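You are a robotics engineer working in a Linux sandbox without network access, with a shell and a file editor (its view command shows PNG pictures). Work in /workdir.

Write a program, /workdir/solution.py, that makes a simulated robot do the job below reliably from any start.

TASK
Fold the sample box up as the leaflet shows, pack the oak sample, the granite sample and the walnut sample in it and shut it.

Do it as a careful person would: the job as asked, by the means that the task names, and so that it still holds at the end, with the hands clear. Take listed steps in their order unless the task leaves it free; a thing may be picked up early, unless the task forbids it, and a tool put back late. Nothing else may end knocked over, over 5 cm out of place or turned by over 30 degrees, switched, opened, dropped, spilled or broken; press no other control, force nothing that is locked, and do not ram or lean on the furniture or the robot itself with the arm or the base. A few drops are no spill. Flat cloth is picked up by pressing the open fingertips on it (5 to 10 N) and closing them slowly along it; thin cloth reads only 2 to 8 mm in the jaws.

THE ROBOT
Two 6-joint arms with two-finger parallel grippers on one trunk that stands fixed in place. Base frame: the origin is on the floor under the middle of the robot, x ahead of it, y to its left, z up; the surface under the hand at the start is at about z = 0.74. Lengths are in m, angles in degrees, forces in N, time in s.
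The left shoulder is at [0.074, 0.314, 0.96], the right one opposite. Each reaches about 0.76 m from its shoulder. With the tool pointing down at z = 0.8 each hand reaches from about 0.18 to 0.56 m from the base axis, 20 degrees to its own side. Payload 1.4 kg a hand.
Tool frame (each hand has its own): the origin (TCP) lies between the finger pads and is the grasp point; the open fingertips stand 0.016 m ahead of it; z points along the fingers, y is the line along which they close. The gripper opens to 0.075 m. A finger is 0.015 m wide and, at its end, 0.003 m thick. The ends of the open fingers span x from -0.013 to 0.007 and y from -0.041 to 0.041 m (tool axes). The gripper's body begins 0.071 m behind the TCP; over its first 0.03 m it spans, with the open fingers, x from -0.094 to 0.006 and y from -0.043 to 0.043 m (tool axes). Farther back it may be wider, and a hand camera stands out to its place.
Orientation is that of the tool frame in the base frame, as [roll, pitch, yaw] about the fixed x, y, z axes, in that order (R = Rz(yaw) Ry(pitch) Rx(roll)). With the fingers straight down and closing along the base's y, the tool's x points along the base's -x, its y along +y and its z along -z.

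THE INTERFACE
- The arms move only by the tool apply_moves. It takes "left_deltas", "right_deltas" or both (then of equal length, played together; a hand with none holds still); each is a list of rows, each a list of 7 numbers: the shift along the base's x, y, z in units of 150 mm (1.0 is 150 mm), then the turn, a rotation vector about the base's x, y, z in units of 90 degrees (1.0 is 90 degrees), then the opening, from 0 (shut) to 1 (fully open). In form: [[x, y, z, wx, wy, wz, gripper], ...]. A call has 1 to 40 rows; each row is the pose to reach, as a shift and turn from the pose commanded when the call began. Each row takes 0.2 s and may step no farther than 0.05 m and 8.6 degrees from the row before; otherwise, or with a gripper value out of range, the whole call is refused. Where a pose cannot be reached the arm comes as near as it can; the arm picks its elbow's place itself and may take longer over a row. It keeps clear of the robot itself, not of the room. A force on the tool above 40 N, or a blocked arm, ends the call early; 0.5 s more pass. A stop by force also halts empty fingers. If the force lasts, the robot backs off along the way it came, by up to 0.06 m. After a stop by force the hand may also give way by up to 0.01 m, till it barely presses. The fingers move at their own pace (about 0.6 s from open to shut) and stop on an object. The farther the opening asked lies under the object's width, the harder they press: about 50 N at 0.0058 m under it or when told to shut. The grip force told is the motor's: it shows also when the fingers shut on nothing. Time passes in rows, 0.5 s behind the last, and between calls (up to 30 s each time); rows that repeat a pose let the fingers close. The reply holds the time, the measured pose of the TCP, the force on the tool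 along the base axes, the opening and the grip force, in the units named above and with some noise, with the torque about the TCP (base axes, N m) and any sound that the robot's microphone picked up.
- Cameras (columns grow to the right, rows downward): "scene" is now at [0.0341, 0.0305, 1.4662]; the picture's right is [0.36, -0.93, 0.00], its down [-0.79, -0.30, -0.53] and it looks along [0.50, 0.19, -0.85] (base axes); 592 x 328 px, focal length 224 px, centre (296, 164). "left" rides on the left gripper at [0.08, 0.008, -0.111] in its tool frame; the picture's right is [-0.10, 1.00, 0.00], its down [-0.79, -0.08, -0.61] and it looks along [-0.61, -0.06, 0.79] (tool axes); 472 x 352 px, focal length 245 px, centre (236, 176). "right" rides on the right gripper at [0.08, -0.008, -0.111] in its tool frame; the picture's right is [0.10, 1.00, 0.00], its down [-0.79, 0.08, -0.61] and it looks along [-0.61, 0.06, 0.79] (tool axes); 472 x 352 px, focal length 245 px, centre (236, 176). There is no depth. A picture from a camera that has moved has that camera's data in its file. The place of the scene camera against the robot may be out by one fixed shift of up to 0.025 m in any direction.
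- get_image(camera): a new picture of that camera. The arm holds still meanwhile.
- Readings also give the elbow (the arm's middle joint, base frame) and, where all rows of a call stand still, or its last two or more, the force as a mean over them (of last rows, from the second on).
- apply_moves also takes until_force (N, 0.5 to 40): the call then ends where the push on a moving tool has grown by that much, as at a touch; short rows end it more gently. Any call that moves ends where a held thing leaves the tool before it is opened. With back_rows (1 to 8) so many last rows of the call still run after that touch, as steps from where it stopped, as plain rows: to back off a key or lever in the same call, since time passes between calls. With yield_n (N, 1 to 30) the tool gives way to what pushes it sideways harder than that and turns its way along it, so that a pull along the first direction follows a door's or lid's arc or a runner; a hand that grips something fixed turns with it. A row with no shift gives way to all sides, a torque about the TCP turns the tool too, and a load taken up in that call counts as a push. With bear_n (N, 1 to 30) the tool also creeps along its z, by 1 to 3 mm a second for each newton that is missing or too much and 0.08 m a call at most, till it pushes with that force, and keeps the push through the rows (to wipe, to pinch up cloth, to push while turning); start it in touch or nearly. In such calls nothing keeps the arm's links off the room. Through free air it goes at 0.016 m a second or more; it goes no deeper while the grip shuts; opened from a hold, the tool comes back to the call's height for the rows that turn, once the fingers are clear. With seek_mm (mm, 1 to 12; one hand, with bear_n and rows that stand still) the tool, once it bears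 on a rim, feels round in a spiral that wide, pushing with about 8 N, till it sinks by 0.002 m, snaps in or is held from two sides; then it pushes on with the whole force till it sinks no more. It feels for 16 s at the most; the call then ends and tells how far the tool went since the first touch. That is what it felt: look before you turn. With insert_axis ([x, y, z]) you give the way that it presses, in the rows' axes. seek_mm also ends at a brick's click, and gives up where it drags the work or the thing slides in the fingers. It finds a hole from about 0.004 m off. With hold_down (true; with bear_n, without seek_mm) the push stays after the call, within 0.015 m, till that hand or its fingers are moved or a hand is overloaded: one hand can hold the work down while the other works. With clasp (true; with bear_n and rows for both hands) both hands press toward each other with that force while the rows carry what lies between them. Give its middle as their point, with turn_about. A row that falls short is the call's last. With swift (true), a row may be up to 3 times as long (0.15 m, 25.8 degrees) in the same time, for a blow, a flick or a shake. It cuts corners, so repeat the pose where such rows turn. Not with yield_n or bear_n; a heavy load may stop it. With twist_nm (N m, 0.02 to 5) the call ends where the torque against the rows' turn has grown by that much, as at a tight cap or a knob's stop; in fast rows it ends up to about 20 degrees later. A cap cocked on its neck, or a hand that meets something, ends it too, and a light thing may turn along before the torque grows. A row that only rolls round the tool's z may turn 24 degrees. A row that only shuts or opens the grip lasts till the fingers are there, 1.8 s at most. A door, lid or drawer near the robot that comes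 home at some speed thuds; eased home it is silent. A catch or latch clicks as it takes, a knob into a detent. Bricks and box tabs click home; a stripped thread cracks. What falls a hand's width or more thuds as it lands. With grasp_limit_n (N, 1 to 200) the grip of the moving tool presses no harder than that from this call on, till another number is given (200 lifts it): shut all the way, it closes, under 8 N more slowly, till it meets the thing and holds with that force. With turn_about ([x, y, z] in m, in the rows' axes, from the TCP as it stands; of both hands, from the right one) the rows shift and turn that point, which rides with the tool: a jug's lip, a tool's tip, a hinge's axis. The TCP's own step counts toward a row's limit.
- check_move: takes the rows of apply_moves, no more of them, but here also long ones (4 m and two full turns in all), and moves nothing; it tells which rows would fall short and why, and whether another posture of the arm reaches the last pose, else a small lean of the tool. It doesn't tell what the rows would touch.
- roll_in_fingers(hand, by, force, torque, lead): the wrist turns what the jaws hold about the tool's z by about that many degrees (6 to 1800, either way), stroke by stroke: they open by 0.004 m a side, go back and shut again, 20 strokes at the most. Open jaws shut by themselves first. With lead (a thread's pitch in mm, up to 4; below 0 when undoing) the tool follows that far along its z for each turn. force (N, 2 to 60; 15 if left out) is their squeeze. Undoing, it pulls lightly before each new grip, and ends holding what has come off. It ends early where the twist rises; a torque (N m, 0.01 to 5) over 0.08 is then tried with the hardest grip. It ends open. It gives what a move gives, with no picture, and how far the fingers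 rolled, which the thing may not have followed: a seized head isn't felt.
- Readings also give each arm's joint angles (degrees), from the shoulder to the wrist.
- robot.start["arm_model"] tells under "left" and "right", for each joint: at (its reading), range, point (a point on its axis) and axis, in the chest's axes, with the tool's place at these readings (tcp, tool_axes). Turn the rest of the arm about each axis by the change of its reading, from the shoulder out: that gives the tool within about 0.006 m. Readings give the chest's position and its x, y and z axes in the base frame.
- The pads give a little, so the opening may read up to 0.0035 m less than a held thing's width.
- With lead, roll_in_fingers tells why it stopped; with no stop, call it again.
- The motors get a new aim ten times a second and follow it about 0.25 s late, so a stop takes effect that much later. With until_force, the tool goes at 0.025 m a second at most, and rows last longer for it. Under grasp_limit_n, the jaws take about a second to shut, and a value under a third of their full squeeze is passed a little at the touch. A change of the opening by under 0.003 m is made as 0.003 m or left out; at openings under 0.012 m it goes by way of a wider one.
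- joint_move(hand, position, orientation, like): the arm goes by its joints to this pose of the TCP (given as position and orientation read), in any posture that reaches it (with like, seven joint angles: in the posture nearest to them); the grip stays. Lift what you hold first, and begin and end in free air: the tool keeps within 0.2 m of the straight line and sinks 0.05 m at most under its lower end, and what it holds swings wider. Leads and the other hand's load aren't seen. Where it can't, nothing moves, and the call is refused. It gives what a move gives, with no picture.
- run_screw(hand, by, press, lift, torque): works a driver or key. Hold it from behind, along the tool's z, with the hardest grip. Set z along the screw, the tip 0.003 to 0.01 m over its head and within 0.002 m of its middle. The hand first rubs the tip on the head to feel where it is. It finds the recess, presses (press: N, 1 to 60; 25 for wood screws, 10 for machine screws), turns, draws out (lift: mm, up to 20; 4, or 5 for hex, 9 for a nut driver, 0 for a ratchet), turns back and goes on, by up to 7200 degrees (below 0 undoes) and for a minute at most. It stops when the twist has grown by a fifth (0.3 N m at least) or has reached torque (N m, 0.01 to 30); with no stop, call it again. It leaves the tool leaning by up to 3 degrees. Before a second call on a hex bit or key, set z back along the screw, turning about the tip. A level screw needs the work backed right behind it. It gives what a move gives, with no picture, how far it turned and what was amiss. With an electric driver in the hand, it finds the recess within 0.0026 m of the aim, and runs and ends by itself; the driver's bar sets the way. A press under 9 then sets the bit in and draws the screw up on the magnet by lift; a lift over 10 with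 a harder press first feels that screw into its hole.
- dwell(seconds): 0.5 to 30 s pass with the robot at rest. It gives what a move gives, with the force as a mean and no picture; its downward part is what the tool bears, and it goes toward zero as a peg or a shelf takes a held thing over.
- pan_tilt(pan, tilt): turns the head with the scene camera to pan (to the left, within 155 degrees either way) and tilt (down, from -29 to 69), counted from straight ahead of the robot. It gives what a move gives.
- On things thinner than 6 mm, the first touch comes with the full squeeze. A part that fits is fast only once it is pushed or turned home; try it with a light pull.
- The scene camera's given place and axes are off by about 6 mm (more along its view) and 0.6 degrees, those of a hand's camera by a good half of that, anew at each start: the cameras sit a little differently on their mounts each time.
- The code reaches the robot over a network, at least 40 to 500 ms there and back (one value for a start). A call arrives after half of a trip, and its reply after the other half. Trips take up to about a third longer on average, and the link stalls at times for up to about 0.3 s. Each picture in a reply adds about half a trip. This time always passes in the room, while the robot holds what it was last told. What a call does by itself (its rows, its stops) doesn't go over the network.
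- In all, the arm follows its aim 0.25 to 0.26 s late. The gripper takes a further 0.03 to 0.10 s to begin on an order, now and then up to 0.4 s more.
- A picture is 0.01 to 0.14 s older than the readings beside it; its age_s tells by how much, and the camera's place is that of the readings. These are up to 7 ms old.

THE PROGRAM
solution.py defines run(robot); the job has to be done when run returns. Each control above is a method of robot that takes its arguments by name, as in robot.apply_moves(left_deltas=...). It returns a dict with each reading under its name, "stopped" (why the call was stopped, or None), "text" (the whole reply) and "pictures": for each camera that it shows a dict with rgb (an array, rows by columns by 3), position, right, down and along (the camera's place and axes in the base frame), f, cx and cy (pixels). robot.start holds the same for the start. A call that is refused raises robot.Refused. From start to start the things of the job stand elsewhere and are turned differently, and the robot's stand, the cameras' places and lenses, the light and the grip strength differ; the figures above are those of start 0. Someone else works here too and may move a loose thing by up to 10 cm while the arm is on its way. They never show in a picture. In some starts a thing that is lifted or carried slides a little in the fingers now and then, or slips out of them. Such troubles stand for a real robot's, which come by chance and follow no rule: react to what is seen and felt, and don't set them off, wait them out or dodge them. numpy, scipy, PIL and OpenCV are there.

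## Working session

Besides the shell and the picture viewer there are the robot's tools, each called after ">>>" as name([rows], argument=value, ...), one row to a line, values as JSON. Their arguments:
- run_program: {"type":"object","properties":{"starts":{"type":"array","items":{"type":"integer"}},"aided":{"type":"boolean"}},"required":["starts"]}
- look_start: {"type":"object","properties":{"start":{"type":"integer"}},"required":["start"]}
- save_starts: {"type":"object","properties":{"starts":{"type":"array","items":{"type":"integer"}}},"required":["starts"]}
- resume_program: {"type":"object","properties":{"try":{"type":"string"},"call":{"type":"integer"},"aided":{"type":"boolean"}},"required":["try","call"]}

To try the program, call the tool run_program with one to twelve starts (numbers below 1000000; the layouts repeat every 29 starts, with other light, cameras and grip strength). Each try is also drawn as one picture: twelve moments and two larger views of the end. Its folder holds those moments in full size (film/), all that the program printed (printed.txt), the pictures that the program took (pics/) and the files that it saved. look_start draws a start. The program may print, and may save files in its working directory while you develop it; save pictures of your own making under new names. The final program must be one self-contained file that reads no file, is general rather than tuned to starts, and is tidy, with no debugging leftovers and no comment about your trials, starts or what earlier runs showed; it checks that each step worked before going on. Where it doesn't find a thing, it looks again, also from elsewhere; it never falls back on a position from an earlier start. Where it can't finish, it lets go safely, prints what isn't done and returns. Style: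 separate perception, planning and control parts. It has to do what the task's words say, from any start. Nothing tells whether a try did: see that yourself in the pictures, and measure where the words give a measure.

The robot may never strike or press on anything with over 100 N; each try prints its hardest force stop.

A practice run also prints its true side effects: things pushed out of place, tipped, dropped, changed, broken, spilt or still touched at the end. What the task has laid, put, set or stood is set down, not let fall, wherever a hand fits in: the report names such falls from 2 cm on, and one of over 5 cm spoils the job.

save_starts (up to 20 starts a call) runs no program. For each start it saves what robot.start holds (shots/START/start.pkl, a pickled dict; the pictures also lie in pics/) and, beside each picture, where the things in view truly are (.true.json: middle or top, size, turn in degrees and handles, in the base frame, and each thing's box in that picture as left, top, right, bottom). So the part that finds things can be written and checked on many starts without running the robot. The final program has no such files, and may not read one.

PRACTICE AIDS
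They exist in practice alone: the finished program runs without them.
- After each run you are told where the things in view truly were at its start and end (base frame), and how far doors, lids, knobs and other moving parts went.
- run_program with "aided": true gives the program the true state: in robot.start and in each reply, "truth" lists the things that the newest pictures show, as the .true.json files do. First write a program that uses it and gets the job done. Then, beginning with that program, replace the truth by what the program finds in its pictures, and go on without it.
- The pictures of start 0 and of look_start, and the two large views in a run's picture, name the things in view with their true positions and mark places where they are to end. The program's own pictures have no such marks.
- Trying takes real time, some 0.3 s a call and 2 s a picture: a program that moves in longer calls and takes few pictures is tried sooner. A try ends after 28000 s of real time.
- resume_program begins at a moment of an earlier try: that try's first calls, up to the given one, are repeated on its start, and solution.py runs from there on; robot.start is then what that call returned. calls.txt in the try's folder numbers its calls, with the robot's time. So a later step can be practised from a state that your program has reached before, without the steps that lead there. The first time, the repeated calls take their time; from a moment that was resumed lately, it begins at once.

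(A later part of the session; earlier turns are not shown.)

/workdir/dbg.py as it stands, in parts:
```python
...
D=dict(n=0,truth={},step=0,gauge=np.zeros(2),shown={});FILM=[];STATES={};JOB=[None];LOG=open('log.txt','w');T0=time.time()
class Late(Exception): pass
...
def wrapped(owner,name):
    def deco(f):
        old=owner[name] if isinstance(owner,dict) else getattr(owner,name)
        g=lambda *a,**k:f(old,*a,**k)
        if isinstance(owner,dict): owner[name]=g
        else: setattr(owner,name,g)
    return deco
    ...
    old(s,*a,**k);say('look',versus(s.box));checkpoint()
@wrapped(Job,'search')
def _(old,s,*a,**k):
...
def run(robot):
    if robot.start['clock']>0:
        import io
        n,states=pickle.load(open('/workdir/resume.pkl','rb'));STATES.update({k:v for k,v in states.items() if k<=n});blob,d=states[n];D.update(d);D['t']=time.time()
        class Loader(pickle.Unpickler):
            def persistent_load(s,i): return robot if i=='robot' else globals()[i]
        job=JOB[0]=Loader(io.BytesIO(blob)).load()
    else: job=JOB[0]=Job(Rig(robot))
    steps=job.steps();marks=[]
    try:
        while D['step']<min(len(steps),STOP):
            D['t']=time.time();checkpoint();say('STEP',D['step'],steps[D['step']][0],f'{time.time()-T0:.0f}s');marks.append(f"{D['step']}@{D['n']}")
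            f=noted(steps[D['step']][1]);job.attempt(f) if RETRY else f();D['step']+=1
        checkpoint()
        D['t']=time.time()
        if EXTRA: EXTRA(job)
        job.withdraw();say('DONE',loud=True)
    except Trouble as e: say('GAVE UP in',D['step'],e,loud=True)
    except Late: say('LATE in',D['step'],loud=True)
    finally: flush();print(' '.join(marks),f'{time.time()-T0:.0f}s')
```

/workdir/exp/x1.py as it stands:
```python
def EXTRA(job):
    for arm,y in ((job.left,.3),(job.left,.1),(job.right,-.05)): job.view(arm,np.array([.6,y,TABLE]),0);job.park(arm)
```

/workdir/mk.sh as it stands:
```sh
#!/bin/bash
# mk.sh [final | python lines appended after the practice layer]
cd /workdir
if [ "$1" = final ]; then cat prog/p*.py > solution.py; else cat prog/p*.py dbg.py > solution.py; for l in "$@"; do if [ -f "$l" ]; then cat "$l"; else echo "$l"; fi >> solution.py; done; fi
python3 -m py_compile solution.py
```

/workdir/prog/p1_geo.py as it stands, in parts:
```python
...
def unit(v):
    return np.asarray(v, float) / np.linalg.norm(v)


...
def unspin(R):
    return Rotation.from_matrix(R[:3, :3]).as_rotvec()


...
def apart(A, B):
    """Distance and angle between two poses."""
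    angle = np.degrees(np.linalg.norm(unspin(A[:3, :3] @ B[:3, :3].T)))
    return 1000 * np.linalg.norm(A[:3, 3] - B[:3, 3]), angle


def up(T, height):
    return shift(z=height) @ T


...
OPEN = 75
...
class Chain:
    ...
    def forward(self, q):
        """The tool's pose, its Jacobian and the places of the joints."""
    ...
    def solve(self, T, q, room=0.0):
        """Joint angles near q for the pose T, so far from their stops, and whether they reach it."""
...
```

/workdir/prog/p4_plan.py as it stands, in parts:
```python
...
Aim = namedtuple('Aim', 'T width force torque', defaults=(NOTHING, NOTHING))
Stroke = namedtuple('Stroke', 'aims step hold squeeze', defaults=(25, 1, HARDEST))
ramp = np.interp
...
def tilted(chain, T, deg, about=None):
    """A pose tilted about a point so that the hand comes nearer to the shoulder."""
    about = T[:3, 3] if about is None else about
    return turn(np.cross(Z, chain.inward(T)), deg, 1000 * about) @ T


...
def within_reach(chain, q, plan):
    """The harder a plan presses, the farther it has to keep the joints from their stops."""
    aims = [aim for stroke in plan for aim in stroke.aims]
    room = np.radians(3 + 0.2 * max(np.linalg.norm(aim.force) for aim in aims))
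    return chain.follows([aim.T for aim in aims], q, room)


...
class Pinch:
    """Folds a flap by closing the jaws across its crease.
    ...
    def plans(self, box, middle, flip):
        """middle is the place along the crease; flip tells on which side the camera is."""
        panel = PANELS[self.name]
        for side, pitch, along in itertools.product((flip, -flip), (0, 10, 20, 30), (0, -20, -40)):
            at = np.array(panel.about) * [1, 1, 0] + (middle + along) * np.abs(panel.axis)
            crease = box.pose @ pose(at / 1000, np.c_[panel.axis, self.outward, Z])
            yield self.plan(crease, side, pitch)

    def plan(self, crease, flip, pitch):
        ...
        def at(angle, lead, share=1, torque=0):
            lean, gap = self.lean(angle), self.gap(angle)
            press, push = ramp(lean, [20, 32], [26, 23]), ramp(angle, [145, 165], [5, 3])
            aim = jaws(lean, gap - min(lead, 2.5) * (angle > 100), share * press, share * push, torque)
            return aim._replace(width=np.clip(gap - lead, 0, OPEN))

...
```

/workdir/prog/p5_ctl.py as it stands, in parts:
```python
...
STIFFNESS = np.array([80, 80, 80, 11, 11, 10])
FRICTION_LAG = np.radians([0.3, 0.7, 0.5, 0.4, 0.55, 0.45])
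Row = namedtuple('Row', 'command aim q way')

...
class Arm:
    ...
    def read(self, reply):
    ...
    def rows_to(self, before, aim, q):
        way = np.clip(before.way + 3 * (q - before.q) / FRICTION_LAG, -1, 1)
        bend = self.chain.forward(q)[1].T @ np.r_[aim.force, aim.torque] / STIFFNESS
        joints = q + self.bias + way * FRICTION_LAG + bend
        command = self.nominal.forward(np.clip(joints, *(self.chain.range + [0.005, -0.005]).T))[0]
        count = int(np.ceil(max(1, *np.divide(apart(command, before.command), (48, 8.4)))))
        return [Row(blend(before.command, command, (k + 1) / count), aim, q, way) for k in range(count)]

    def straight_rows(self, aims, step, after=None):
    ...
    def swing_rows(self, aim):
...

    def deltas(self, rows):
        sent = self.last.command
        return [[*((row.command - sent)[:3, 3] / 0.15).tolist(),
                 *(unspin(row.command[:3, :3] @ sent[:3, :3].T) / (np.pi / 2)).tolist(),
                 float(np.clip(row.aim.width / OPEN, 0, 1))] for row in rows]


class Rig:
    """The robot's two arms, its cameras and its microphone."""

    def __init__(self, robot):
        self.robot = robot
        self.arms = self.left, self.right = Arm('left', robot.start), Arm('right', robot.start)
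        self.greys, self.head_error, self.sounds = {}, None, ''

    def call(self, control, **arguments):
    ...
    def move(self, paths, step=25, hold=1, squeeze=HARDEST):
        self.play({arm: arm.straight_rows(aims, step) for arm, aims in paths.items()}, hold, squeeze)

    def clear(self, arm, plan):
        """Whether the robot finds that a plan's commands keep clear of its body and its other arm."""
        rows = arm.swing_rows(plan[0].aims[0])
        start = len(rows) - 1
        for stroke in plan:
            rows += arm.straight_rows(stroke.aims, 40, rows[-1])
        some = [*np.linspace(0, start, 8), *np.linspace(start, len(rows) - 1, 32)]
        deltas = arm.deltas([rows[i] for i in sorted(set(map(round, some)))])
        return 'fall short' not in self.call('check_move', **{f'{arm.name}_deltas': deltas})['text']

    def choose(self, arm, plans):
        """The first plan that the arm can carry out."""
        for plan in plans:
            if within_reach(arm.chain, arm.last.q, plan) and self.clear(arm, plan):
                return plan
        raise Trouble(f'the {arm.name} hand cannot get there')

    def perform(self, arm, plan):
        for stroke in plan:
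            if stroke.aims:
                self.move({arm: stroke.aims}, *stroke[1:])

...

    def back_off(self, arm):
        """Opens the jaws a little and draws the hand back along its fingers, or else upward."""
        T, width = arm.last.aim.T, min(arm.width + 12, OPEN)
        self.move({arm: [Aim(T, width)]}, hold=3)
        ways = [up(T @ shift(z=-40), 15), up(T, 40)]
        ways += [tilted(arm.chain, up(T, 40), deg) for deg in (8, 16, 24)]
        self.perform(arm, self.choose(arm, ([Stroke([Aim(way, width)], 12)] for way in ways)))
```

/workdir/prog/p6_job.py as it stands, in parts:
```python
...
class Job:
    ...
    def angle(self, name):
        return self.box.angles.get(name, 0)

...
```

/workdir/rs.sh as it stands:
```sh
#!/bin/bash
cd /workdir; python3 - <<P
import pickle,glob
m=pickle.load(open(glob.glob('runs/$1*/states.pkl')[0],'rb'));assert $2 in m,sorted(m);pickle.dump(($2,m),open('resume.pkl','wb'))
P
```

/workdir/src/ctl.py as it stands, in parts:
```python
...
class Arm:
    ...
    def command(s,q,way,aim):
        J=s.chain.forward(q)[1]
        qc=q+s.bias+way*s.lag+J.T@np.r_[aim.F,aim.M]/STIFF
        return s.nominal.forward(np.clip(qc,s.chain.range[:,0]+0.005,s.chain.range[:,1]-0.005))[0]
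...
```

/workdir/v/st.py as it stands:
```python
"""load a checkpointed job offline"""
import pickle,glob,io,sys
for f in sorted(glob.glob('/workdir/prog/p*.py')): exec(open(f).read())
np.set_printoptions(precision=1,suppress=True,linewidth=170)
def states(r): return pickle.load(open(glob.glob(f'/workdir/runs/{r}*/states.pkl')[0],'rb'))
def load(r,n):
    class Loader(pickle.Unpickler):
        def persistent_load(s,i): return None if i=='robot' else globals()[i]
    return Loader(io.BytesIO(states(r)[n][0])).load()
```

```bash
cd /workdir; awk -F'[][]' '$2>=186 && $2<=241' runs/069_start17/log.txt | grep -E ' tip |pinch' | cut -c1-120; awk -F'[][]' '$2>=60' runs/069_start2/log.txt | grep -v track | cut -c1-120; grep -n "push\|press" exp/s2.py | head -20
```

```text
[187]     r tip [  3 123  -1] err [ 1 10 -4] [ 1 -1  0] F [ 0  1 24] w74/75 
[188]     r tip [  2 115   0] err [ 1  4 -3] [ 0 -1  0] F [ 2  8 22] w64/59 
[189]     r tip [ 1 99 10] err [ 0  4 -6] [1 0 1] F [ 1  6 19] w35/34 
[190]     r tip [ 1 91  5] err [ 0  8 -4] [1 0 1] F [ 1  9 21] w15/17 
[191]     r tip [  0 110  71] err [ 0  1 -3] [0 0 0] F [-1  0 -2] w74/75 
[198] pinch ('side', 1) 62->157 anchor 47
[204]     r tip [  4 101  -1] err [ 2  8 -4] [ 1 -1  0] F [-1  1 23] w75/75 
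[205]     r tip [ 4 90 -1] err [ 2 -1 -4] [-1 -1  0] F [ 0  6 24] w60/59 
[206]     r tip [ 2 72  9] err [ 1  8 -1] [2 0 0] F [ 1  8 22] w19/18 
[207]     r tip [ 1 91 63] err [ 0 -2  2] [0 0 0] F [ 0  0 -3] w75/75 
[214] pinch ('side', 1) 77->157 anchor 59
[220]     r tip [ 3 91 -2] err [ 2 10 -5] [ 2 -1  0] F [ 1  1 26] w75/75 
[221]     r tip [ 4 79 -1] err [ 2  0 -4] [ 0 -1  0] F [-1  7 23] w60/59 
[222]     r tip [ 2 63  9] err [ 1  9 -2] [2 0 1] F [ 0  6 22] w25/24 
[223]     r tip [ 2 81 58] err [ 1  0 -1] [0 0 0] F [-1  0 -2] w75/75 
[230] pinch ('side', 1) 83->159 anchor 64
[236]     r tip [ 2 83 -2] err [ 1  8 -5] [ 1 -1  0] F [ 0  0 25] w74/75 
[237]     r tip [ 2 72 -1] err [ 0 -2 -4] [ 0 -1  0] F [ 1  9 24] w62/59 
[238]     r tip [ 1 56 11] err [0 6 0] [2 0 0] F [ 1 -2 20] w27/26 
[239]     r tip [-1 73 59] err [-2 -2  1] [0 1 0] F [-1  0 -3] w74/75 
[64]   hover 90 0.93 [-0.9 -1.2  0. ]
[65]     r tip [  -2 -118    2] err [-1 -3 -1] [-1  0  0] F [-2  0 28] w75/75 
[66]     r tip [  -3 -112    2] err [-1  0 -1] [0 1 0] F [-1 -6 26] w68/59 
[67]     r tip [ -1 -90  11] err [ 0  6 -5] [ 1  0 -1] F [-2 -7 22] w34/34 
[68]     r tip [ -1 -83   7] err [ 0  1 -2] [ 0  0 -1] F [-1 -7 23] w18/16 
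[69]     r tip [   1 -111   73] err [ 2  0 -2] [-1  0  0] F [-1  0 -2] w75/75 
[76] look at 0.466 -0.291 -36 off [ 1.4 -1. ] -0.5 t0 S- 70/70
[81]   hover 127 0.96 [-0.7 -1.9 -0.2]
[82]     r tip [  31 -115   22] err [2 0 0] [0 0 0] F [-3 -1  2] w50/50 
[83]     r tip [  30 -115   21] err [ 1  1 -1] [0 0 0] F [1 1 3] w2/0 
[85]     r tip [ 97 -73  22] err [-2 -3 -1] [-1  1  0] F [ 5  3 -1] w2/0 
[86]     r tip [ 96 -72  20] err [-2 -1 -2] [-1  0  0] F [ 2  1 -1] w51/50 
[87]     r tip [ 97 -71  82] err [-2  0  0] [0 0 0] F [ 2  1 -2] w51/50 
[94] look at 0.392 -0.426 82 off [-2.1 -0.4] -0.5 t0
[94] pinch ('side', -1) 70->157 anchor 53
[95] check: right hand would fall short: row 8, 9, 10, 11, 12, 13, 14, 15, 16 (row 8: joint 6 at its end (1 is at the sh
[96] check: right hand would fall short: row 8, 9, 10, 11, 12, 13, 14, 15, 16 (row 8: joint 6 at its end (1 is at the sh
[101]   hover 71 0.76 [-0.6 -1.4  0.2]
[102]     r tip [-40 -86   0] err [ 0  2 -3] [0 0 0] F [ 1  1 28] w75/75 
[103]     r tip [-40 -74  -1] err [ 0 10 -4] [2 0 0] F [ 0 -7 26] w60/59 
[104] says: stopped in row 24 (right hand): the arm was blocked (hand on something outside); the commanded pose is now t
[107]     r tip [-35 -33  50] err [  6  16 -16] [ 5 -2  0] F [ 0 -3 -2] w34/34 
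[115] look at 0.342 -0.407 77 off [-1.7 -0.5] 0.1 t0 S- 81/80 FE- -3/-3 BE- -4/-3
[115] pinch ('side', -1) 81->157 anchor 62
[120]   hover 65 0.74 [-0.3 -0.6  0.1]
[121]     r tip [  0 -75   1] err [ 0  2 -2] [0 0 0] F [ 0  0 26] w75/75 
[122]     r tip [ -1 -66   0] err [-1 10 -3] [2 0 0] F [ 0 -7 25] w63/59 
[123] says: stopped in row 21 (right hand): the arm was blocked (hand on something outside); the commanded pose is now t
[126]     r tip [  2 -23  54] err [  3  18 -12] [ 5 -1  0] F [-1 -2 -1] w38/38 
[134] look at 0.292 -0.390 74 off [-1.9 -0.6] 0.1 t0 S- 85/84 FE- -8/-9 BE- -11/-9
[134] STEP 2 folding up the near side 298s
[135] check: right hand would fall short: row 18, 19, 20, 21, 22, 23, 24, 25, 26 (row 18: joint 6 at its end (1 is at th
[136] check: right hand would fall short: row 18, 19, 20, 21, 22, 23, 24, 25, 26 (row 18: joint 4 at its end (1 is at th
[137] check: right hand would fall short: row 18 (row 18: joint 4 at its end (1 is at the shoulder); short by 0.014 m an
[138] check: right hand would fall short: row 18, 19, 20, 21, 22, 23, 24, 25, 26 (row 18: joint 6 at its end (1 is at th
[139] check: right hand would fall short: row 18, 19, 20, 21, 22, 23, 24, 25, 26 (row 18: joint 4 at its end (1 is at th
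[140] check: right hand would fall short: row 18 (row 18: joint 4 at its end (1 is at the shoulder); short by 0.014 m an
[141] check: right hand would fall short: row 18, 19, 20, 21, 22, 23, 24, 25, 26 (row 18: joint 6 at its end (1 is at th
[142] check: right hand would fall short: row 18, 19, 20, 21, 22, 23, 24, 25, 26 (row 18: joint 4 at its end (1 is at th
[143] check: right hand would fall short: row 18 (row 18: joint 4 at its end (1 is at the shoulder); short by 0.014 m an
[143] TROUBLE the right hand cannot get there ['fold_near_side:1434', 'place_for_folding:1386', 'work:1328', 'approach:1
[143] GAVE UP in 2 the right hand cannot get there
11:def jaw(C,flip,xi,lam,gap,N=0,push=0,M=0,dz=0,pit=0):
13:    return aim(T,gap,-flip,F=-N*Z-push*C[:3,1],M=M*C[:3,0])
```

```bash
cd /workdir; python3 - <<'E'
s=open('prog/p5_ctl.py').read()
old=s[s.index("    def deltas(self, rows):"):s.index("class Rig:")]
new='''    def deltas(self, rows):
        sent, turned, out = self.last.command, np.zeros(3), []
        for row in rows:
            short = unspin(row.command[:3, :3] @ sent[:3, :3].T)
            long = short * (1 - 2 * np.pi / max(np.linalg.norm(short), 1))
            turned = min((short, long), key=lambda way: np.linalg.norm(way - turned))
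            out.append(np.r_[(row.command - sent)[:3, 3] / 0.15, turned / (np.pi / 2),
                             np.clip(row.aim.width / OPEN, 0, 1)].tolist())
        return out


'''
new=new.replace("max(np.linalg.norm(short), 1))","np.linalg.norm(short))").replace("            long = short * (1 - 2 * np.pi / np.linalg.norm(short))\n","            long = short - 2 * np.pi * unit(short + 1e-9)\n")
s=s.replace(old,new)
s=s.replace('''        joints = q + self.bias''','''        bend *= MOST_BEND / max(np.abs(bend).max(), MOST_BEND)
        joints = q + self.bias''')
s=s.replace("Row = namedtuple(","MOST_BEND = np.radians(17)\nRow = namedtuple(")
old=s[s.index("    def back_off(self, arm):"):]
new='''    def back_off(self, arm):
        """Opens the jaws a little and draws the hand out upward."""
        T, width = arm.last.aim.T, min(arm.width + 20, OPEN)
        self.move({arm: [Aim(T, width)]}, hold=3)
        ways = (Aim(tilted(arm.chain, up(T, 55), deg), width) for deg in (0, 8, -8, 16, 24))
        self.perform(arm, self.choose(arm, ([Stroke([way], 12)] for way in ways)))


'''
s=s.replace(old,new);open('prog/p5_ctl.py','w').write(s)
s=open('prog/p4_plan.py').read()
s=s.replace("ramp(lean, [20, 32], [26, 23]), ramp(angle, [145, 165], [5, 3])","ramp(lean, [20, 32], [26, 23]), ramp(lean, [20, 32], [5, 2])")
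open('prog/p4_plan.py','w').write(s)
E
./mk.sh "PEEK=[4,5,7]" exp/x1.py; ./rs.sh 069_start2 94; ls runs/069_start2/; sed -n 92,96p runs/069_start2/calls.txt
```

```text
calls.txt
film
film.pkl
film.png
log.txt
pics
printed.txt
solution.py
states.pkl
92 157.0 s check_move
93 161.0 s apply_moves
94 161.1 s get_image
95 161.6 s check_move
96 161.8 s check_move
```

```bash
cd /workdir; cat > rs.sh <<'E'
#!/bin/bash
# rs.sh run call [run call ...]
cd /workdir; python3 - "$@" <<'P'
import pickle,glob,sys
out=[]
for r,n in zip(sys.argv[1::2],map(int,sys.argv[2::2])):
    d=glob.glob(f'runs/{r}*')[0];m=pickle.load(open(d+'/states.pkl','rb'));assert n in m,sorted(m)
    t=[float(l.split()[1]) for l in open(d+'/calls.txt') if l.split()[0]==str(n)][0];out.append((t,n,m))
pickle.dump(out,open('resume.pkl','wb'))
P
E
python3 - <<'E'
s=open('/workdir/dbg.py').read()
s=s.replace("n,states=pickle.load(open('/workdir/resume.pkl','rb'));","_,n,states=min(pickle.load(open('/workdir/resume.pkl','rb')),key=lambda e:abs(e[0]-robot.start['clock']));")
open('/workdir/dbg.py','w').write(s)
E
./mk.sh "PEEK=[4,5,7]" exp/x1.py; ./rs.sh 069_start2 94 069_start17 273
```

```text
(no output)
```

>>> resume_program(try="069_start2", call=94, aided=true)

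```text
start 2: the program ran to its end; ended at 544 s after 227 calls; force stops 0; side effects: none; picture: runs/070_start2/film.png
truly, at the start (base frame, m): sample box middle [0.454, -0.297, 0.741], turned -126.0 degrees; oak sample middle [0.657, 0.135, 0.758], turned -178.0 degrees; sample box inside top [0.456, -0.298, 0.743], turned -126.0 degrees; granite sample middle [0.661, 0.029, 0.758], turned -178.0 degrees; walnut sample middle [0.665, -0.077, 0.758], turned -178.0 degrees; orange work t-shirt middle [0.437, 0.073, 0.751], its own corners (two of the hem, then the upper outer ends) [[0.392, 0.23, 0.749], [0.484, 0.23, 0.75], [0.537, 0.128, 0.75], [0.336, 0.128, 0.75]], the middle of its top edge [0.437, 0.256, 0.742], 28% lying open; sample box inner wall middle [0.328, -0.204, 0.741], turned to -0.0 degrees (shut 90.0, open 0.0); sample box wall top middle [0.35, -0.22, 0.741], turned to -0.0 degrees (shut 90.0, open 0.0); sample box front wall middle [0.373, -0.236, 0.741], turned to -0.0 degrees (shut 90.0, open 0.0); sample box right front ear middle [0.297, -0.337, 0.741], turned to -0.0 degrees (shut 90.0, open 0.0); sample box left front ear middle [0.447, -0.134, 0.741], turned to -0.0 degrees (shut 90.0, open 0.0); sample box right side middle [0.379, -0.398, 0.741], turned to 0.0 degrees (shut 90.0, open 0.0); sample box left side middle [0.529, -0.195, 0.741], turned to 0.0 degrees (shut 90.0, open 0.0); sample box back wall middle [0.536, -0.357, 0.741], turned to -0.0 degrees (shut 90.0, open 0.0); sample box right back ear middle [0.461, -0.458, 0.741], turned to 0.0 degrees (shut 90.0, open 0.0); sample box left back ear middle [0.61, -0.255, 0.741], turned to 0.0 degrees (shut 90.0, open 0.0)
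truly, at the end (base frame, m): sample box middle [0.388, -0.426, 0.742], turned -7.0 degrees; oak sample middle [0.657, 0.135, 0.758], turned -178.0 degrees; sample box inside top [0.388, -0.424, 0.743], turned -7.0 degrees; granite sample middle [0.661, 0.029, 0.758], turned -178.0 degrees; walnut sample middle [0.665, -0.077, 0.758], turned -178.0 degrees; sample box back wall middle [0.401, -0.326, 0.742], turned to 0.0 degrees (shut 90.0, open 0.0); sample box right back ear middle [0.506, -0.34, 0.766], turned to -5.2 degrees (shut 90.0, open 0.0); sample box right side middle [0.491, -0.439, 0.766], turned to 84.8 degrees (shut 90.0, open 0.0); sample box lid middle [0.413, -0.23, 0.742], turned to -0.0 degrees (shut 90.0, open 0.0); sample box left back ear middle [0.276, -0.31, 0.742], turned to 0.1 degrees (shut 90.0, open 0.0); sample box left side middle [0.263, -0.41, 0.742], turned to 0.1 degrees (shut 90.0, open 0.0); sample box left lid wing middle [0.299, -0.212, 0.742], turned to 0.3 degrees (shut 90.0, open 0.0); sample box right lid wing middle [0.529, -0.242, 0.742], turned to 0.0 degrees (shut 90.0, open 0.0); sample box front wall middle [0.375, -0.526, 0.742], turned to 0.0 degrees (shut 90.0, open 0.0); sample box right front ear middle [0.48, -0.541, 0.766], turned to -5.0 degrees (shut 90.0, open 0.0); sample box lid flap middle [0.425, -0.14, 0.742], turned to 0.0 degrees (shut 90.0, open 0.0)
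truly, parts that move: sample box inner wall turns from 90 (shut) to 0 (open) degrees: -0 at the start, -0 to -0 on the way, -0 at the end; sample box wall top turns from 90 (shut) to 0 (open) degrees: -0 at the start, -0 to -0 on the way, -0 at the end; sample box front wall turns from 90 (shut) to 0 (open) degrees: -0 at the start, -0 to 0.4 on the way, 0 at the end; sample box right front ear turns from 90 (shut) to 0 (open) degrees: -0 at the start, -5 to 0.1 on the way, -5 at the end; sample box left front ear turns from 90 (shut) to 0 (open) degrees: -0 at the start, -0 to 0.4 on the way, 0.3 at the end; sample box right side turns from 90 (shut) to 0 (open) degrees: 0 at the start, 0 to 132.5 on the way, 84.8 at the end; sample box left side turns from 90 (shut) to 0 (open) degrees: 0 at the start, 0 to 0.1 on the way, 0.1 at the end; sample box back wall turns from 90 (shut) to 0 (open) degrees: -0 at the start, -0 to 0.1 on the way, 0 at the end
[102] says: stopped in row 24 (right hand): the arm was blocked (hand on something outside); the commanded pose is now the measured one
[121] says: stopped in row 22 (right hand): the arm was blocked (hand on something outside); the commanded pose is now the measured one
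[140] says: stopped in row 21 (right hand): the arm was blocked (hand on something outside); the commanded pose is now the measured one
[174] says: right hand out of reach, approached as far as the arm can: row 13 (row 13: the arm would meet the robot's body; short by 0.014 m and 3.0 degrees)
[191] says: right hand out of reach, approached as far as the arm can: row 13 (row 13: the arm would meet the robot's body; short by 0.02 m and 4.0 degrees)
[208] says: right hand out of reach, approached as far as the arm can: row 13 (row 13: the arm would meet the robot's body; short by 0.019 m and 4.0 degrees)
[225] says: right hand out of reach, approached as far as the arm can: row 13 (row 13: the arm would meet the robot's body; short by 0.012 m and 2.0 degrees)
[242] says: right hand out of reach, approached as far as the arm can: row 13 (row 13: the arm would meet the robot's body; short by 0.017 m and 3.0 degrees)
[259] says: right hand out of reach, approached as far as the arm can: row 13 (row 13: the arm would meet the robot's body; short by 0.02 m and 4.0 degrees)
[276] says: right hand out of reach, approached as far as the arm can: row 13 (row 13: the arm would meet the robot's body; short by 0.012 m and 2.0 degrees)
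[293] says: right hand out of reach, approached as far as the arm can: row 13 (row 13: the arm would meet the robot's body; short by 0.013 m and 3.0 degrees)
[310] says: right hand out of reach, approached as far as the arm can: row 13 (row 13: the arm would meet the robot's body; short by 0.016 m and 3.0 degrees)
[321] TROUBLE a flap does not stay up ['fold_near_side:1440', 'fold_flap:1430']
[321] GAVE UP in 2 a flap does not stay up
1@94 2@151 608s
```

```bash
cd /workdir; awk -F'[][]' '$2<=190' runs/070_start2/log.txt | grep -v track | cut -c1-220
```

```text
[94] STEP 1 folding up the far side 163s
[94] pinch ('side', -1) 70->157 anchor 53
[99]   hover 86 0.91 [ 0.2 -1.1  0.4]
[100]     r tip [  3 -85   1] err [ 2  1 -2] [0 0 0] F [-1  1 28] w75/75 
[101]     r tip [  2 -74  -1] err [ 1 11 -4] [2 0 0] F [ 1 -4 26] w60/59 
[102] says: stopped in row 24 (right hand): the arm was blocked (hand on something outside); the commanded pose is now the measured one
[105]     r tip [  3 -61  64] err [  3  14 -12] [ 4 -2  0] F [ 1  0 -3] w42/42 
[113] look at 0.363 -0.418 81 off [-2.  -0.1] 0.4 t0 S- 80/80
[113] pinch ('side', -1) 80->157 anchor 61
[118]   hover 77 0.81 [-0.5 -0.7  0.1]
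[119]     r tip [  1 -76   1] err [ 1  2 -2] [0 0 0] F [ 1  2 28] w75/75 
[120]     r tip [  1 -66  -1] err [ 1 10 -4] [3 0 0] F [ 2 -8 25] w63/59 
[121] says: stopped in row 22 (right hand): the arm was blocked (hand on something outside); the commanded pose is now the measured one
[124]     r tip [  3 -52  63] err [  3  18 -12] [ 4 -2  0] F [ 1  0 -2] w46/46 
[132] look at 0.332 -0.410 80 off [-2.7 -0.8] 0.6 t0 S- 83/83 FE- -4/-4 BE- -5/-4
[132] pinch ('side', -1) 83->159 anchor 64
[137]   hover 70 0.75 [ 0.1 -0.8 -0. ]
[138]     r tip [  3 -73   2] err [ 3  3 -1] [ 0 -1  0] F [ 0  0 26] w75/75 
[139]     r tip [  2 -64   0] err [ 2 10 -3] [2 0 0] F [ 0 -8 24] w67/59 
[140] says: stopped in row 21 (right hand): the arm was blocked (hand on something outside); the commanded pose is now the measured one
[143]     r tip [  3 -50  63] err [  2  18 -14] [ 5 -1  0] F [-1  0 -2] w46/46 
[151] look at 0.300 -0.401 78 off [-2.8 -1.7] 0.7 t0
[151] STEP 2 folding up the near side 307s
[156]   hover 105 0.70 [-1.6 -1.6  0.1]
[157]     r tip [  28 -105   21] err [ 0  1 -1] [0 0 0] F [ 1 -1  1] w50/50 
[158]     r tip [  28 -103   19] err [-1  2 -3] [0 0 0] F [1 1 2] w2/0 
[159]     r tip [  37 -194   20] err [ 0  1 -3] [ 0  0 -1] F [ 0 -6 -1] w2/0 
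[160]     r tip [  38 -194   20] err [ 1  1 -2] [0 0 0] F [ 0 -4  0] w51/50 
[161]     r tip [  39 -193   80] err [ 1  2 -2] [0 0 0] F [-1  0 -2] w51/50 
[168] look at 0.391 -0.422 82 off [-1.5 -1.3] -0.1 t0
[168] pinch ('side', 1) 0->50 anchor 18
[173]   hover 93 0.93 [1.2 0.8 0.1]
[174] says: right hand out of reach, approached as far as the arm can: row 13 (row 13: the arm would meet the robot's body; short by 0.014 m and 3.0 degrees)
[177]     r tip [  1 143  52] err [ 0 14 -4] [2 2 0] F [ 0  0 -3] w75/75 
[185] look at 0.391 -0.421 82 off [-1.6 -0.9] 0.0 t0
[185] pinch ('side', 1) 0->50 anchor 18
[190]   hover 87 0.91 [ 0.   1.2 -0.2]
```

```bash
cd /workdir; cat > v/t8.py <<'E'
exec(open('/workdir/v/st.py').read())
def rows_of(j,name,top,mid,flip,old=False):
    a=j.right;p=Pinch(name,j.angle(name),top);plan=next(P for P in p.plans(j.box,mid,flip) if within_reach(a.chain,a.last.q,P))
    rows=a.swing_rows(plan[0].aims[0]);n=len(rows)
    for st in plan: rows+=a.straight_rows(st.aims,40,rows[-1])
    return a,rows,n
for r,n,name,flip in (('070_start2',94,('side',-1),-1),('070_start2',113,('side',-1),-1),('067_start2',67,('side',-1),-1),('067_start2',80,('side',-1),-1),('069_start17',198,('side',1),1),('069_start17',230,('side',1),1),('069_start2',59,('side',-1),-1)):
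    a,rows,k=rows_of(load(r,n),name,157 if n!=59 else 132,0,flip)
    d=[(*apart(w.command,a.nominal.forward(w.q)[0]),*np.degrees(a.nominal.solve(w.command,w.q)[0]-w.q)) for w in rows];print(r,n,np.array(max(d)))
a,rows,k=rows_of(load('070_start2',168),('side',1),157,0,1)
some=sorted(set(map(round,[*np.linspace(0,k-1,8),*np.linspace(k-1,len(rows)-1,32)])));print(k,len(rows),some)
for i in range(k+4,k+18): print(i,i in some,rows[i].command[:3,3]*1000,np.degrees(a.nominal.solve(rows[i].command,rows[i].q)[0]))
E
python3 v/t8.py
```

```text
070_start2 94 [158.8  29.3  -0.6   6.9   6.2  15.4  -4.6   3. ]
070_start2 113 [149.9  28.   -0.5   6.4   6.1  14.7  -5.    3. ]
067_start2 67 [ 87.7  12.    0.8   6.4   1.1 -15.7  -6.8   4. ]
067_start2 80 [ 86.2  12.3   0.7   6.2   1.  -16.   -6.3   4. ]
069_start17 198 [76.5 14.6  0.3  5.9  3.7  2.8 -7.7  0.5]
069_start17 230 [80.6 15.1  0.3  6.2  3.9  2.9 -7.6  0.5]
069_start2 59 [ 82.1  12.    0.8   6.1   1.  -14.8  -7.4   4. ]
30 71 [0, 4, 8, 12, 17, 21, 25, 29, 30, 32, 33, 34, 36, 37, 38, 40, 41, 42, 44, 45, 46, 48, 49, 50, 51, 53, 54, 55, 57, 58, 59, 61, 62, 63, 65, 66, 67, 69, 70]
34 True [ 256.7 -400.6  749.9] [-15.1  17.  148.9  15.7  90.8 -99.8]
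35 False [ 251.4 -398.   747.9] [-15.1  17.3 149.2  16.3  90.4 -99.8]
36 True [ 248.8 -396.7  747. ] [-15.1  17.5 149.3  16.5  90.2 -99.8]
37 True [ 246.1 -395.4  746. ] [-15.1  17.7 149.4  16.8  90.1 -99.7]
38 True [ 238.1 -391.4  743.5] [-15.1  18.2 149.8  17.7  89.5 -99.7]
39 False [ 224.7 -384.9  739.8] [-15.1  19.1 150.4  19.1  88.5 -99.7]
40 True [ 208.5 -377.   736.4] [-15.1  20.2 151.2  20.8  87.3 -99.6]
41 True [ 201.1 -370.8  733.3] [-15.1  21.  151.8  20.9  85.9 -99.5]
42 True [ 201.1 -370.8  733.3] [-15.1  21.  151.8  20.9  85.9 -99.5]
43 False [ 201.1 -370.8  733.3] [-15.1  21.  151.8  20.9  85.9 -99.5]
44 True [ 229.1 -376.4  734.1] [-14.8  20.6 149.9  18.3  85.6 -99.9]
45 True [ 257.  -382.   734.8] [ -14.6   20.8  148.1   15.    85.2 -100.2]
46 True [ 255.9 -382.1  735.9] [-14.3  22.5 144.9  19.8  85.7 -99.8]
47 False [ 264.4 -384.   737. ] [-14.   24.2 141.4  22.9  86.  -99.8]
```

```bash
cd /workdir; grep -l "blocked" runs/*/printed.txt | head -20; sed -n 1,48p exp/s2.py | cut -c1-220; grep -n "wing" exp/*.py | grep -v "swing" | head
```

```text
runs/027_start2/printed.txt
runs/028_start2/printed.txt
runs/029_start2/printed.txt
runs/057_start2/printed.txt
runs/058_start2/printed.txt
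runs/069_start17/printed.txt
runs/069_start2/printed.txt
runs/070_start2/printed.txt
def crease(B,k,along=0):
    """frame on the table under a crease: y toward the flap, z up"""
    p=PANELS[k];x=np.array(p.axis,float);y=np.cross(Z,x)
    r=max((np.array(p.outline)-p.about[:2])@y[:2])
    return B@pose((np.array(p.about)*[1,1,0]+along*np.abs(x))/1000,np.c_[x,y,Z]),r
def jaw_gap(r,xi,a,lam):
    c,s=np.cos(np.radians(a)),np.sin(np.radians(a));e=np.array([np.cos(np.radians(lam)),np.sin(np.radians(lam))])
    rho=np.linspace(0,r,200)[:,None];P=rho*[c,s]+[1.5*s+xi,-1.5-1.5*c-2.5*e[1]]
    on=P@[-e[1],e[0]]>=0;on[-1]=True
    return (P@e)[on].max()
def jaw(C,flip,xi,lam,gap,N=0,push=0,M=0,dz=0,pit=0):
    T=C@shift(0,-xi-2.5,3+dz)@turn(X,lam)@turn(Z,90-90*flip)@turn(Y,-pit)@DOWN@shift(-7*np.sign(pit),2.5*flip,0)
    return aim(T,gap,-flip,F=-N*Z-push*C[:3,1],M=M*C[:3,0])
def jaw_pass(g,C,r,flip,a0,top,N=28,pit=0,wait=0,squeeze=18):
    R=g.R;f=np.interp;xi=min(70-r*np.cos(np.radians(a0)),r+5);J=lambda *a,**k:jaw(C,flip,xi,*a,pit=pit,**k)
    depth=np.clip(r*np.sin(np.radians(a0))-2.5,0,14)
    def lean(a):
        a=min(a,125);c,s=np.cos(np.radians(a)),np.sin(np.radians(a));O=np.array([xi+r*c+1.5*s,r*s-1.5-1.5*c])
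        return min(np.degrees(np.arctan2(O[1],O[0])-np.arcsin(depth/np.linalg.norm(O))),32)
    def P(a,lead,k=1,M=0):
        gap=jaw_gap(r,xi,a,lean(a))
        return J(lean(a),gap-min(lead,2.5)*(a>100),N*k*f(lean(a),[10,30],[1,.82]),f(a,[100,160],[5,2.5])*k,M)._replace(g=np.clip((gap-lead)/75,0,1))
    l0=lean(a0);M0=-.3*(a0<10)
    g.swing({R:J(l0,75,dz=50)});g.settle(R)
    g.move({R:[J(l0,75,dz=8),J(l0,75),J(l0,75,N,M=M0)]},step=12);g.log('landed',R)
    g.move({R:[J(l0,72,N,M=M0)._replace(g=x/75) for x in (70,65)]+[P(a0,12,M=M0)]},hold=4,grasp_limit_n=squeeze);g.log(f'squeezed {R.gf}',R)
    angles=np.linspace(a0,top,int((top-a0)/4.5)+1)[1:];early=[a for a in angles if a-lean(a)<62];late=angles[len(early):]
    if early: g.move({R:[P(a,12,M=f(a,[0,15,70],[0,.2,0])) for a in early]},hold=2);state(g,peek=1);g.log(f'lifted {early[-1]:.0f} {R.gf}',R)
    if len(late): g.move({R:[P(a,f(a,[late[0],late[0]+25],[12,2.5])) for a in late]},hold=4,grasp_limit_n=200);state(g,peek=1);g.log(f'closed {R.gf}',R)
    if wait: g.wait(wait);state(g,peek=1);g.log('waited',R)
    rest=top*.5;l1=lean(rest)
    g.move({R:[P(a,0,k) for a,k in zip(np.linspace(top,rest,9)[1:],np.linspace(.9,.4,8))]+[J(l1,75,8),J(l1,75),J(l1,75,dz=55)]},grasp_limit_n=200);R.bias=np.zeros(6)
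def fold_flap(g,B,k,along,flip,tops,view):
    a=0
    for top in tops:
        C,r=crease(B,k,along);jaw_pass(g,C,r,flip,a,top,wait=25*(top>172));B,A=survey(g,hand(B,*view));g.log('pass');a=A[k]
        if a<top*.35: raise Trouble('flap')
    return B,A
def wall_grip(s,u,z,pit,cam):
    """on a side wall; pit: body toward the front; cam=-1: camera toward the front"""
    return shift(u,s*101.5,z)@turn(Y,-pit)@turn(Z,90+90*cam)@DOWN
def tipped(B,a): return B@turn(Y,a,(76.5,0,1.5))
def tip_back(g,B,goal,wait=25):
    R=g.R;G=wall_grip(-1,-10,16,35,-1);f=np.interp
    for d0,d1 in sorted(((a,b) for a in (0,5,10,15,20) for b in (0,10,20,30,40)),key=lambda d:2*d[0]+d[1]):
        B0=B@turn(Z,-d0,(-10,-101.5,0))
        P=lambda a,k=1:aim(tipped(B0@turn(Z,(d0+d1)*a/90,(76.5,0,0)),a)@G,0,F=-3*k*Z,M=.3*k*B0[:3,1]*min(a/20,1))
        way=[P(a) for a in range(0,93,4)]
```

```bash
cd /workdir; for r in 027 028 029 057 058; do grep -h -B2 -A1 blocked runs/${r}_start2/printed.txt | cut -c1-210 | head -5; done; grep -l "'wing'" runs/*/solution.py | tail -12 | tr '\n' ' '; for r in 059 060 061 062; do echo; ls -d runs/${r}*; grep -h -E "pass|closed" runs/${r}*/printed.txt | cut -c1-200 | head -12; done
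```

```text
  says: ['the left forearm leant on something, up to 17 N', 'stopped in row 17 (left hand): the arm was blocked; the commanded pose is now the measured one']
skip (-20, 110, 110, 0, -50, 30)
--
skip (20, 130, 110, 30, -45, 0)
skip (-60, 100, 100, -140, 35, 0)
[26] there: box [0.432, -0.303, 0.742] -35.0 t0 
left 9 views [ 0.3  2.8 -1.5  2.7 -0.1 -1.3  8.7  4.5  2.1  0.  -1.8 -0.  -0.5 -0.5 -1.6 -0.2  0.1  0. ] rms [1.2 1.5 1.5 0.5 1.2 0.5] [-1.3  0.3  1.4  0.3]
  says: ['stopped in row 13 (left hand): the arm was blocked (hand on something outside); the commanded pose is now the measured one']
[47] hold: box [0.432, -0.303, 0.742] -35.0 t0  | l tip [ -4 118   4] err [0 0 0] [0 0 0] F [-16   3   4] w0
[52] F8 off 87 12: box [0.425, -0.307, 0.741] -35.0 t0  | l tip [ -5 118   0] err [-5 -4 -3] [0 1 0] F [-11   2  11] w0
[53] F10 off 106 15: box [0.425, -0.307, 0.741] -35.0 t0  | l tip [ -6 117  -1] err [-6 -5 -5] [0 1 0] F [-11   3  13] w0
  says: ['stopped in row 2 (left hand): the arm was blocked (hand on something outside); the commanded pose is now the measured one']
[54] F12 off 0 0: box [0.425, -0.307, 0.742] -35.0 t0  | l tip [ -2 117   6] err [0 0 0] [0 0 0] F [-4  1  1] w0
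[220] pass 1: box [0.35, -0.424, 0.742] 91.0 t0 WT=93 RLW=22
[222] anchored: box [0.35, -0.424, 0.742] 91.0 t0  | r tip [ 206 -100    2] err [ 1  1 -1] [ 0 -1  0] F [ 0  0 27] w75
  says: ['stopped in row 22 (right hand): the arm was blocked (hand on something outside); the commanded pose is now the measured one']
[224] closed: box [0.338, -0.428, 0.742] 94.0 t0 RLW=49 | r tip [206 -87  18] err [0 0 0] [0 0 0] F [-2 -8 19] w35
[214] landed: box [0.351, -0.423, 0.742] 90.0 t0 IW=86 RS=91 LS=92 RBE=89 LBE=89 LLW=1 | r tip [ 210 -103   -1] err [ 4  1 -2] [ 0 -1  1] F [-1  2 30] w75
[215] squeezed 15.3: box [0.352, -0.423, 0.742] 90.0 t0  | r tip [209 -97   0] err [ 4  5 -1] [1 0 1] F [ 2 -9 26] w67
  says: ['stopped in row 15 (right hand): the arm was blocked (hand on something outside); the commanded pose is now the measured one']
[217] lifted 60 0.0: box [0.348, -0.426, 0.742] 91.0 t0 RLW=25 | r tip [207 -96  20] err [0 0 0] [0 0 0] F [ 0 -9 21] w48
runs/064_start2/solution.py runs/065_start2/solution.py runs/066_start0/solution.py runs/066_start17/solution.py runs/066_start2/solution.py runs/066_start5/solution.py runs/067_start17/solution.py runs/067_start2/solution.py runs/068_start2/solution.py runs/069_start17/solution.py runs/069_start2/solution.py runs/070_start2/solution.py 
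runs/059_start2
[253] pass: box [0.347, -0.428, 0.742] 92.0 t0 LLW=23
[261] closed 0.1: box [0.347, -0.428, 0.742] 92.0 t0 LLW=122 | r tip [204  79  11] err [-1  4  0] [0 1 1] F [ 3  5 24] w26
[265] pass: box [0.347, -0.428, 0.741] 92.0 t0 LLW=65
[273] closed 0.0: box [0.348, -0.428, 0.742] 92.0 t0 LLW=172 | r tip [207  55   6] err [ 2  0 -1] [0 0 1] F [ 0  6 22] w8
[276] pass: box [0.348, -0.428, 0.742] 92.0 t0 LLW=93
[285] pass: box [0.348, -0.428, 0.741] 92.0 t0 LF=23
[293] closed 0.2: box [0.348, -0.429, 0.742] 92.0 t0 LF=119 | r tip [249  31  11] err [ 1  1 -1] [ 0 -1  0] F [ 7  1 23] w26
[296] pass: box [0.348, -0.43, 0.741] 92.0 t0 LF=63
[304] closed 13.3: box [0.348, -0.431, 0.742] 92.0 t0 LF=172 | r tip [227  32   6] err [3 2 1] [ 1 -1  1] F [ 4  0 23] w4
[309] pass: box [0.348, -0.431, 0.742] 92.0 t0 LF=104

runs/060_start2

runs/061_start2

runs/062_start2
```

```bash
cd /workdir; tail -22 runs/058_start2/printed.txt | cut -c1-170; grep -n "fold_flap(g" runs/05[89]_start2/solution.py | cut -c1-250; grep -h "R.F=\|RLW" runs/059_start2/printed.txt runs/06[0-4]*/printed.txt | cut -c1-170 | head
```

```text
[214] landed: box [0.351, -0.423, 0.742] 90.0 t0 IW=86 RS=91 LS=92 RBE=89 LBE=89 LLW=1 | r tip [ 210 -103   -1] err [ 4  1 -2] [ 0 -1  1] F [-1  2 30] w75
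[215] squeezed 15.3: box [0.352, -0.423, 0.742] 90.0 t0  | r tip [209 -97   0] err [ 4  5 -1] [1 0 1] F [ 2 -9 26] w67
  says: ['stopped in row 15 (right hand): the arm was blocked (hand on something outside); the commanded pose is now the measured one']
[217] lifted 60 0.0: box [0.348, -0.426, 0.742] 91.0 t0 RLW=25 | r tip [207 -96  20] err [0 0 0] [0 0 0] F [ 0 -9 21] w48
[221] pass: box [0.346, -0.426, 0.742] 92.0 t0 WT=93
[224] landed: box [0.346, -0.426, 0.742] 92.0 t0  | r tip [206 -97   1] err [ 1  4 -2] [1 0 0] F [ 0  1 30] w75
[225] squeezed 15.7: box [0.346, -0.426, 0.742] 92.0 t0  | r tip [206 -90   0] err [ 1  8 -3] [2 0 0] F [ 1 -8 27] w69
[227] lifted 96 0.0: box [0.346, -0.426, 0.742] 92.0 t0 RLW=113 | r tip [203 -65   7] err [ -2  16 -10] [4 1 0] F [ 0 -5 30] w35
[229] closed 0.1: box [0.346, -0.426, 0.742] 92.0 t0 RLW=126 | r tip [201 -61   4] err [-3 14 -9] [3 1 0] F [ 0  0 36] w27
[232] pass: box [0.346, -0.426, 0.742] 92.0 t0 RLW=67
[235] landed: box [0.346, -0.426, 0.742] 92.0 t0  | r tip [204 -78   9] err [-1  9 -6] [2 0 0] F [ 1  1 28] w74
[236] squeezed 0.0: box [0.346, -0.426, 0.742] 92.0 t0 RLW=81 | r tip [203 -69   6] err [-1 16 -8] [3 0 0] F [ 1 -8 25] w59
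[238] lifted 85 0.1: box [0.346, -0.426, 0.742] 92.0 t0 RLW=99 | r tip [203 -63   7] err [-2 15 -9] [4 0 0] F [ 0 -8 26] w50
[240] closed 0.0: box [0.346, -0.426, 0.742] 92.0 t0 RLW=170 | r tip [201 -44   0] err [-4 10 -6] [1 0 0] F [ 0 -1 31] w9
[243] pass: box [0.346, -0.426, 0.742] 92.0 t0 RLW=92
runs/059_start2/solution.py:609:def fold_flap(g,B,k,along,flip,tops,view):
runs/059_start2/solution.py:617:    B,A=fold_flap(g,B,('wing',1),205,1,(50,120,168),(130,0,170,-90,0,10))
runs/059_start2/solution.py:618:    B,A=fold_flap(g,B,'tuck',30,1,(50,120,178),(130,0,170,-90,0,10))
[246] landed: box [0.346, -0.426, 0.742] 92.0 t0 IW=86 WT=93 RS=91 LS=92 RBE=89 LBE=89 RLW=92 LLW=1 | r tip [204 107   2] err [0 0 0] [0 0 0] F [-2  1 12] w75
[313] took: box [0.353, -0.413, 0.743] 82.0 t1 IW=86 WT=93 FW=89 RS=91 LS=92 RBE=88 LBE=88 RLW=92 LLW=92 | r tip [ -6 -99  14] err [ 3  2 -2] [ 0 -1  0] F [2 3 1] w2
[330] down: box [0.343, -0.208, 0.741] 90.0 t0 IW=86 WT=93 FW=89 LS=92 RBE=88 RLW=92 LF=103 | l tip [ 340 -317   19] err [-2  1  1] [0 0 0] F [ 0 -1  2] w75
[395] stop: box [0.341, -0.206, 0.741] 92.0 t0 IW=86 WT=93 FW=89 RS=90 LS=91 BW=40 RBE=88 LBE=88 RLW=92 LLW=92 | r tip [-80   1  35] err [ 2  1 -1] [0 0 0] F [-2 -1  0] w
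[300] took: box [0.352, -0.413, 0.742] 82.0 t0 IW=86 WT=93 FW=89 RS=91 LS=92 RBE=88 LBE=88 RLW=92 LLW=92 | r tip [  -9 -100   15] err [ 1  2 -2] [0 0 1] F [1 0 1] w2
[319] down: box [0.344, -0.208, 0.741] 91.0 t0 IW=86 WT=93 FW=89 LS=92 RBE=88 RLW=92 LF=63 | l tip [ 337 -318   16] err [-1  1 -2] [0 0 0] F [ 1 -1  1] w75
```

```bash
cd /workdir; python3 - <<'E'
s=open('prog/p5_ctl.py').read()
old=s[s.index("        bend = self.chain.forward(q)[1].T"):s.index("        joints = q + self.bias")]
new='''        J = self.chain.forward(q)[1]
        bend = J.T @ np.r_[aim.force, aim.torque] / STIFFNESS
        bend /= max(1, np.abs(bend).max() / MOST_BEND, np.linalg.norm(J[:3] @ bend) / MOST_GIVE)
'''
s=s.replace(old,new)
s=s.replace("MOST_BEND = np.radians(17)\n","# A command farther than this from the tool counts as a blocked arm.\nMOST_BEND, MOST_GIVE = np.radians(17), 0.1\n")
s=s.replace("            rows += arm.straight_rows(stroke.aims, 40, rows[-1])\n","            harder = [aim._replace(force=1.3 * aim.force, torque=1.3 * aim.torque) for aim in stroke.aims]\n            rows += arm.straight_rows(harder, 40, rows[-1])\n")
open('prog/p5_ctl.py','w').write(s)
s=open('prog/p4_plan.py').read()
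s=s.replace("ramp(lean, [20, 32], [5, 2])","ramp(lean, [20, 32], [5, 3])")
open('prog/p4_plan.py','w').write(s)
s=open('dbg.py').read()
s=s.replace("        out=old" ,"        out=old")
s=s.replace("@wrapped(Job,'search')","""@wrapped(Rig,'back_off')
def _(old,s,arm):
    D['halts']=D.get('halts',0)+1;old(s,arm)
    if D['halts']>=HALTS: D['halts']=0;raise Late()
HALTS=3
@wrapped(Job,'search')""")
open('dbg.py','w').write(s)
E
./mk.sh "PEEK=[4,5,7]" exp/x1.py
```

```text
(no output)
```

>>> resume_program(try="069_start2", call=94, aided=true)

```text
start 2: the program ran to its end; ended at 258 s after 49 calls; force stops 0; side effects: none; picture: runs/071_start2/film.png
truly, at the start (base frame, m): sample box middle [0.454, -0.297, 0.741], turned -126.0 degrees; oak sample middle [0.657, 0.135, 0.758], turned -178.0 degrees; sample box inside top [0.456, -0.298, 0.743], turned -126.0 degrees; granite sample middle [0.661, 0.029, 0.758], turned -178.0 degrees; walnut sample middle [0.665, -0.077, 0.758], turned -178.0 degrees; orange work t-shirt middle [0.437, 0.073, 0.751], its own corners (two of the hem, then the upper outer ends) [[0.392, 0.23, 0.749], [0.484, 0.23, 0.75], [0.537, 0.128, 0.75], [0.336, 0.128, 0.75]], the middle of its top edge [0.437, 0.256, 0.742], 28% lying open; sample box inner wall middle [0.328, -0.204, 0.741], turned to -0.0 degrees (shut 90.0, open 0.0); sample box wall top middle [0.35, -0.22, 0.741], turned to -0.0 degrees (shut 90.0, open 0.0); sample box front wall middle [0.373, -0.236, 0.741], turned to -0.0 degrees (shut 90.0, open 0.0); sample box right front ear middle [0.297, -0.337, 0.741], turned to -0.0 degrees (shut 90.0, open 0.0); sample box left front ear middle [0.447, -0.134, 0.741], turned to -0.0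 degrees (shut 90.0, open 0.0); sample box right side middle [0.379, -0.398, 0.741], turned to 0.0 degrees (shut 90.0, open 0.0); sample box left side middle [0.529, -0.195, 0.741], turned to 0.0 degrees (shut 90.0, open 0.0); sample box back wall middle [0.536, -0.357, 0.741], turned to -0.0 degrees (shut 90.0, open 0.0); sample box right back ear middle [0.461, -0.458, 0.741], turned to 0.0 degrees (shut 90.0, open 0.0); sample box left back ear middle [0.61, -0.255, 0.741], turned to 0.0 degrees (shut 90.0, open 0.0)
truly, at the end (base frame, m): sample box middle [0.292, -0.403, 0.742], turned -12.0 degrees; oak sample middle [0.657, 0.135, 0.758], turned -178.0 degrees; sample box inside top [0.292, -0.401, 0.743], turned -12.0 degrees; granite sample middle [0.661, 0.029, 0.758], turned -178.0 degrees; walnut sample middle [0.665, -0.077, 0.758], turned -178.0 degrees; sample box right side middle [0.394, -0.425, 0.766], turned to 82.7 degrees (shut 90.0, open 0.0); sample box right back ear middle [0.415, -0.326, 0.766], turned to 0.3 degrees (shut 90.0, open 0.0); sample box right front ear middle [0.373, -0.525, 0.766], turned to 0.3 degrees (shut 90.0, open 0.0); sample box back wall middle [0.313, -0.304, 0.742], turned to -0.0 degrees (shut 90.0, open 0.0); sample box front wall middle [0.271, -0.502, 0.742], turned to -0.0 degrees (shut 90.0, open 0.0); sample box wall top middle [0.265, -0.529, 0.741], turned to 0.0 degrees (shut 90.0, open 0.0); sample box inner wall middle [0.26, -0.556, 0.741], turned to -0.0 degrees (shut 90.0, open 0.0); sample box right lid wing middle [0.446, -0.231, 0.742], turned to 0.0 degrees (shut 90.0, open 0.0); sample box left side middle [0.169, -0.377, 0.742], turned to 0.1 degrees (shut 90.0, open 0.0); sample box lid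 middle [0.333, -0.21, 0.741], turned to 0.0 degrees (shut 90.0, open 0.0); sample box left back ear middle [0.189, -0.278, 0.742], turned to 0.1 degrees (shut 90.0, open 0.0)
truly, parts that move: sample box inner wall turns from 90 (shut) to 0 (open) degrees: -0 at the start, -0 to -0 on the way, -0 at the end; sample box wall top turns from 90 (shut) to 0 (open) degrees: -0 at the start, -0 to -0 on the way, 0 at the end; sample box front wall turns from 90 (shut) to 0 (open) degrees: -0 at the start, -0 to 0.3 on the way, -0 at the end; sample box right front ear turns from 90 (shut) to 0 (open) degrees: -0 at the start, -0.5 to 0.3 on the way, 0.3 at the end; sample box left front ear turns from 90 (shut) to 0 (open) degrees: -0 at the start, -0 to 0.4 on the way, 0.3 at the end; sample box right side turns from 90 (shut) to 0 (open) degrees: 0 at the start, 0 to 118.6 on the way, 82.7 at the end; sample box left side turns from 90 (shut) to 0 (open) degrees: 0 at the start, 0 to 0.1 on the way, 0.1 at the end; sample box back wall turns from 90 (shut) to 0 (open) degrees: -0 at the start, -0 to -0 on the way, -0 at the end
[102] says: stopped in row 24 (right hand): the arm was blocked (hand on something outside); the commanded pose is now the measured one
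[121] says: stopped in row 22 (right hand): the arm was blocked (hand on something outside); the commanded pose is now the measured one
[140] says: stopped in row 22 (right hand): the arm was blocked (hand on something outside); the commanded pose is now the measured one
[143] LATE in 1
1@94 132s
```

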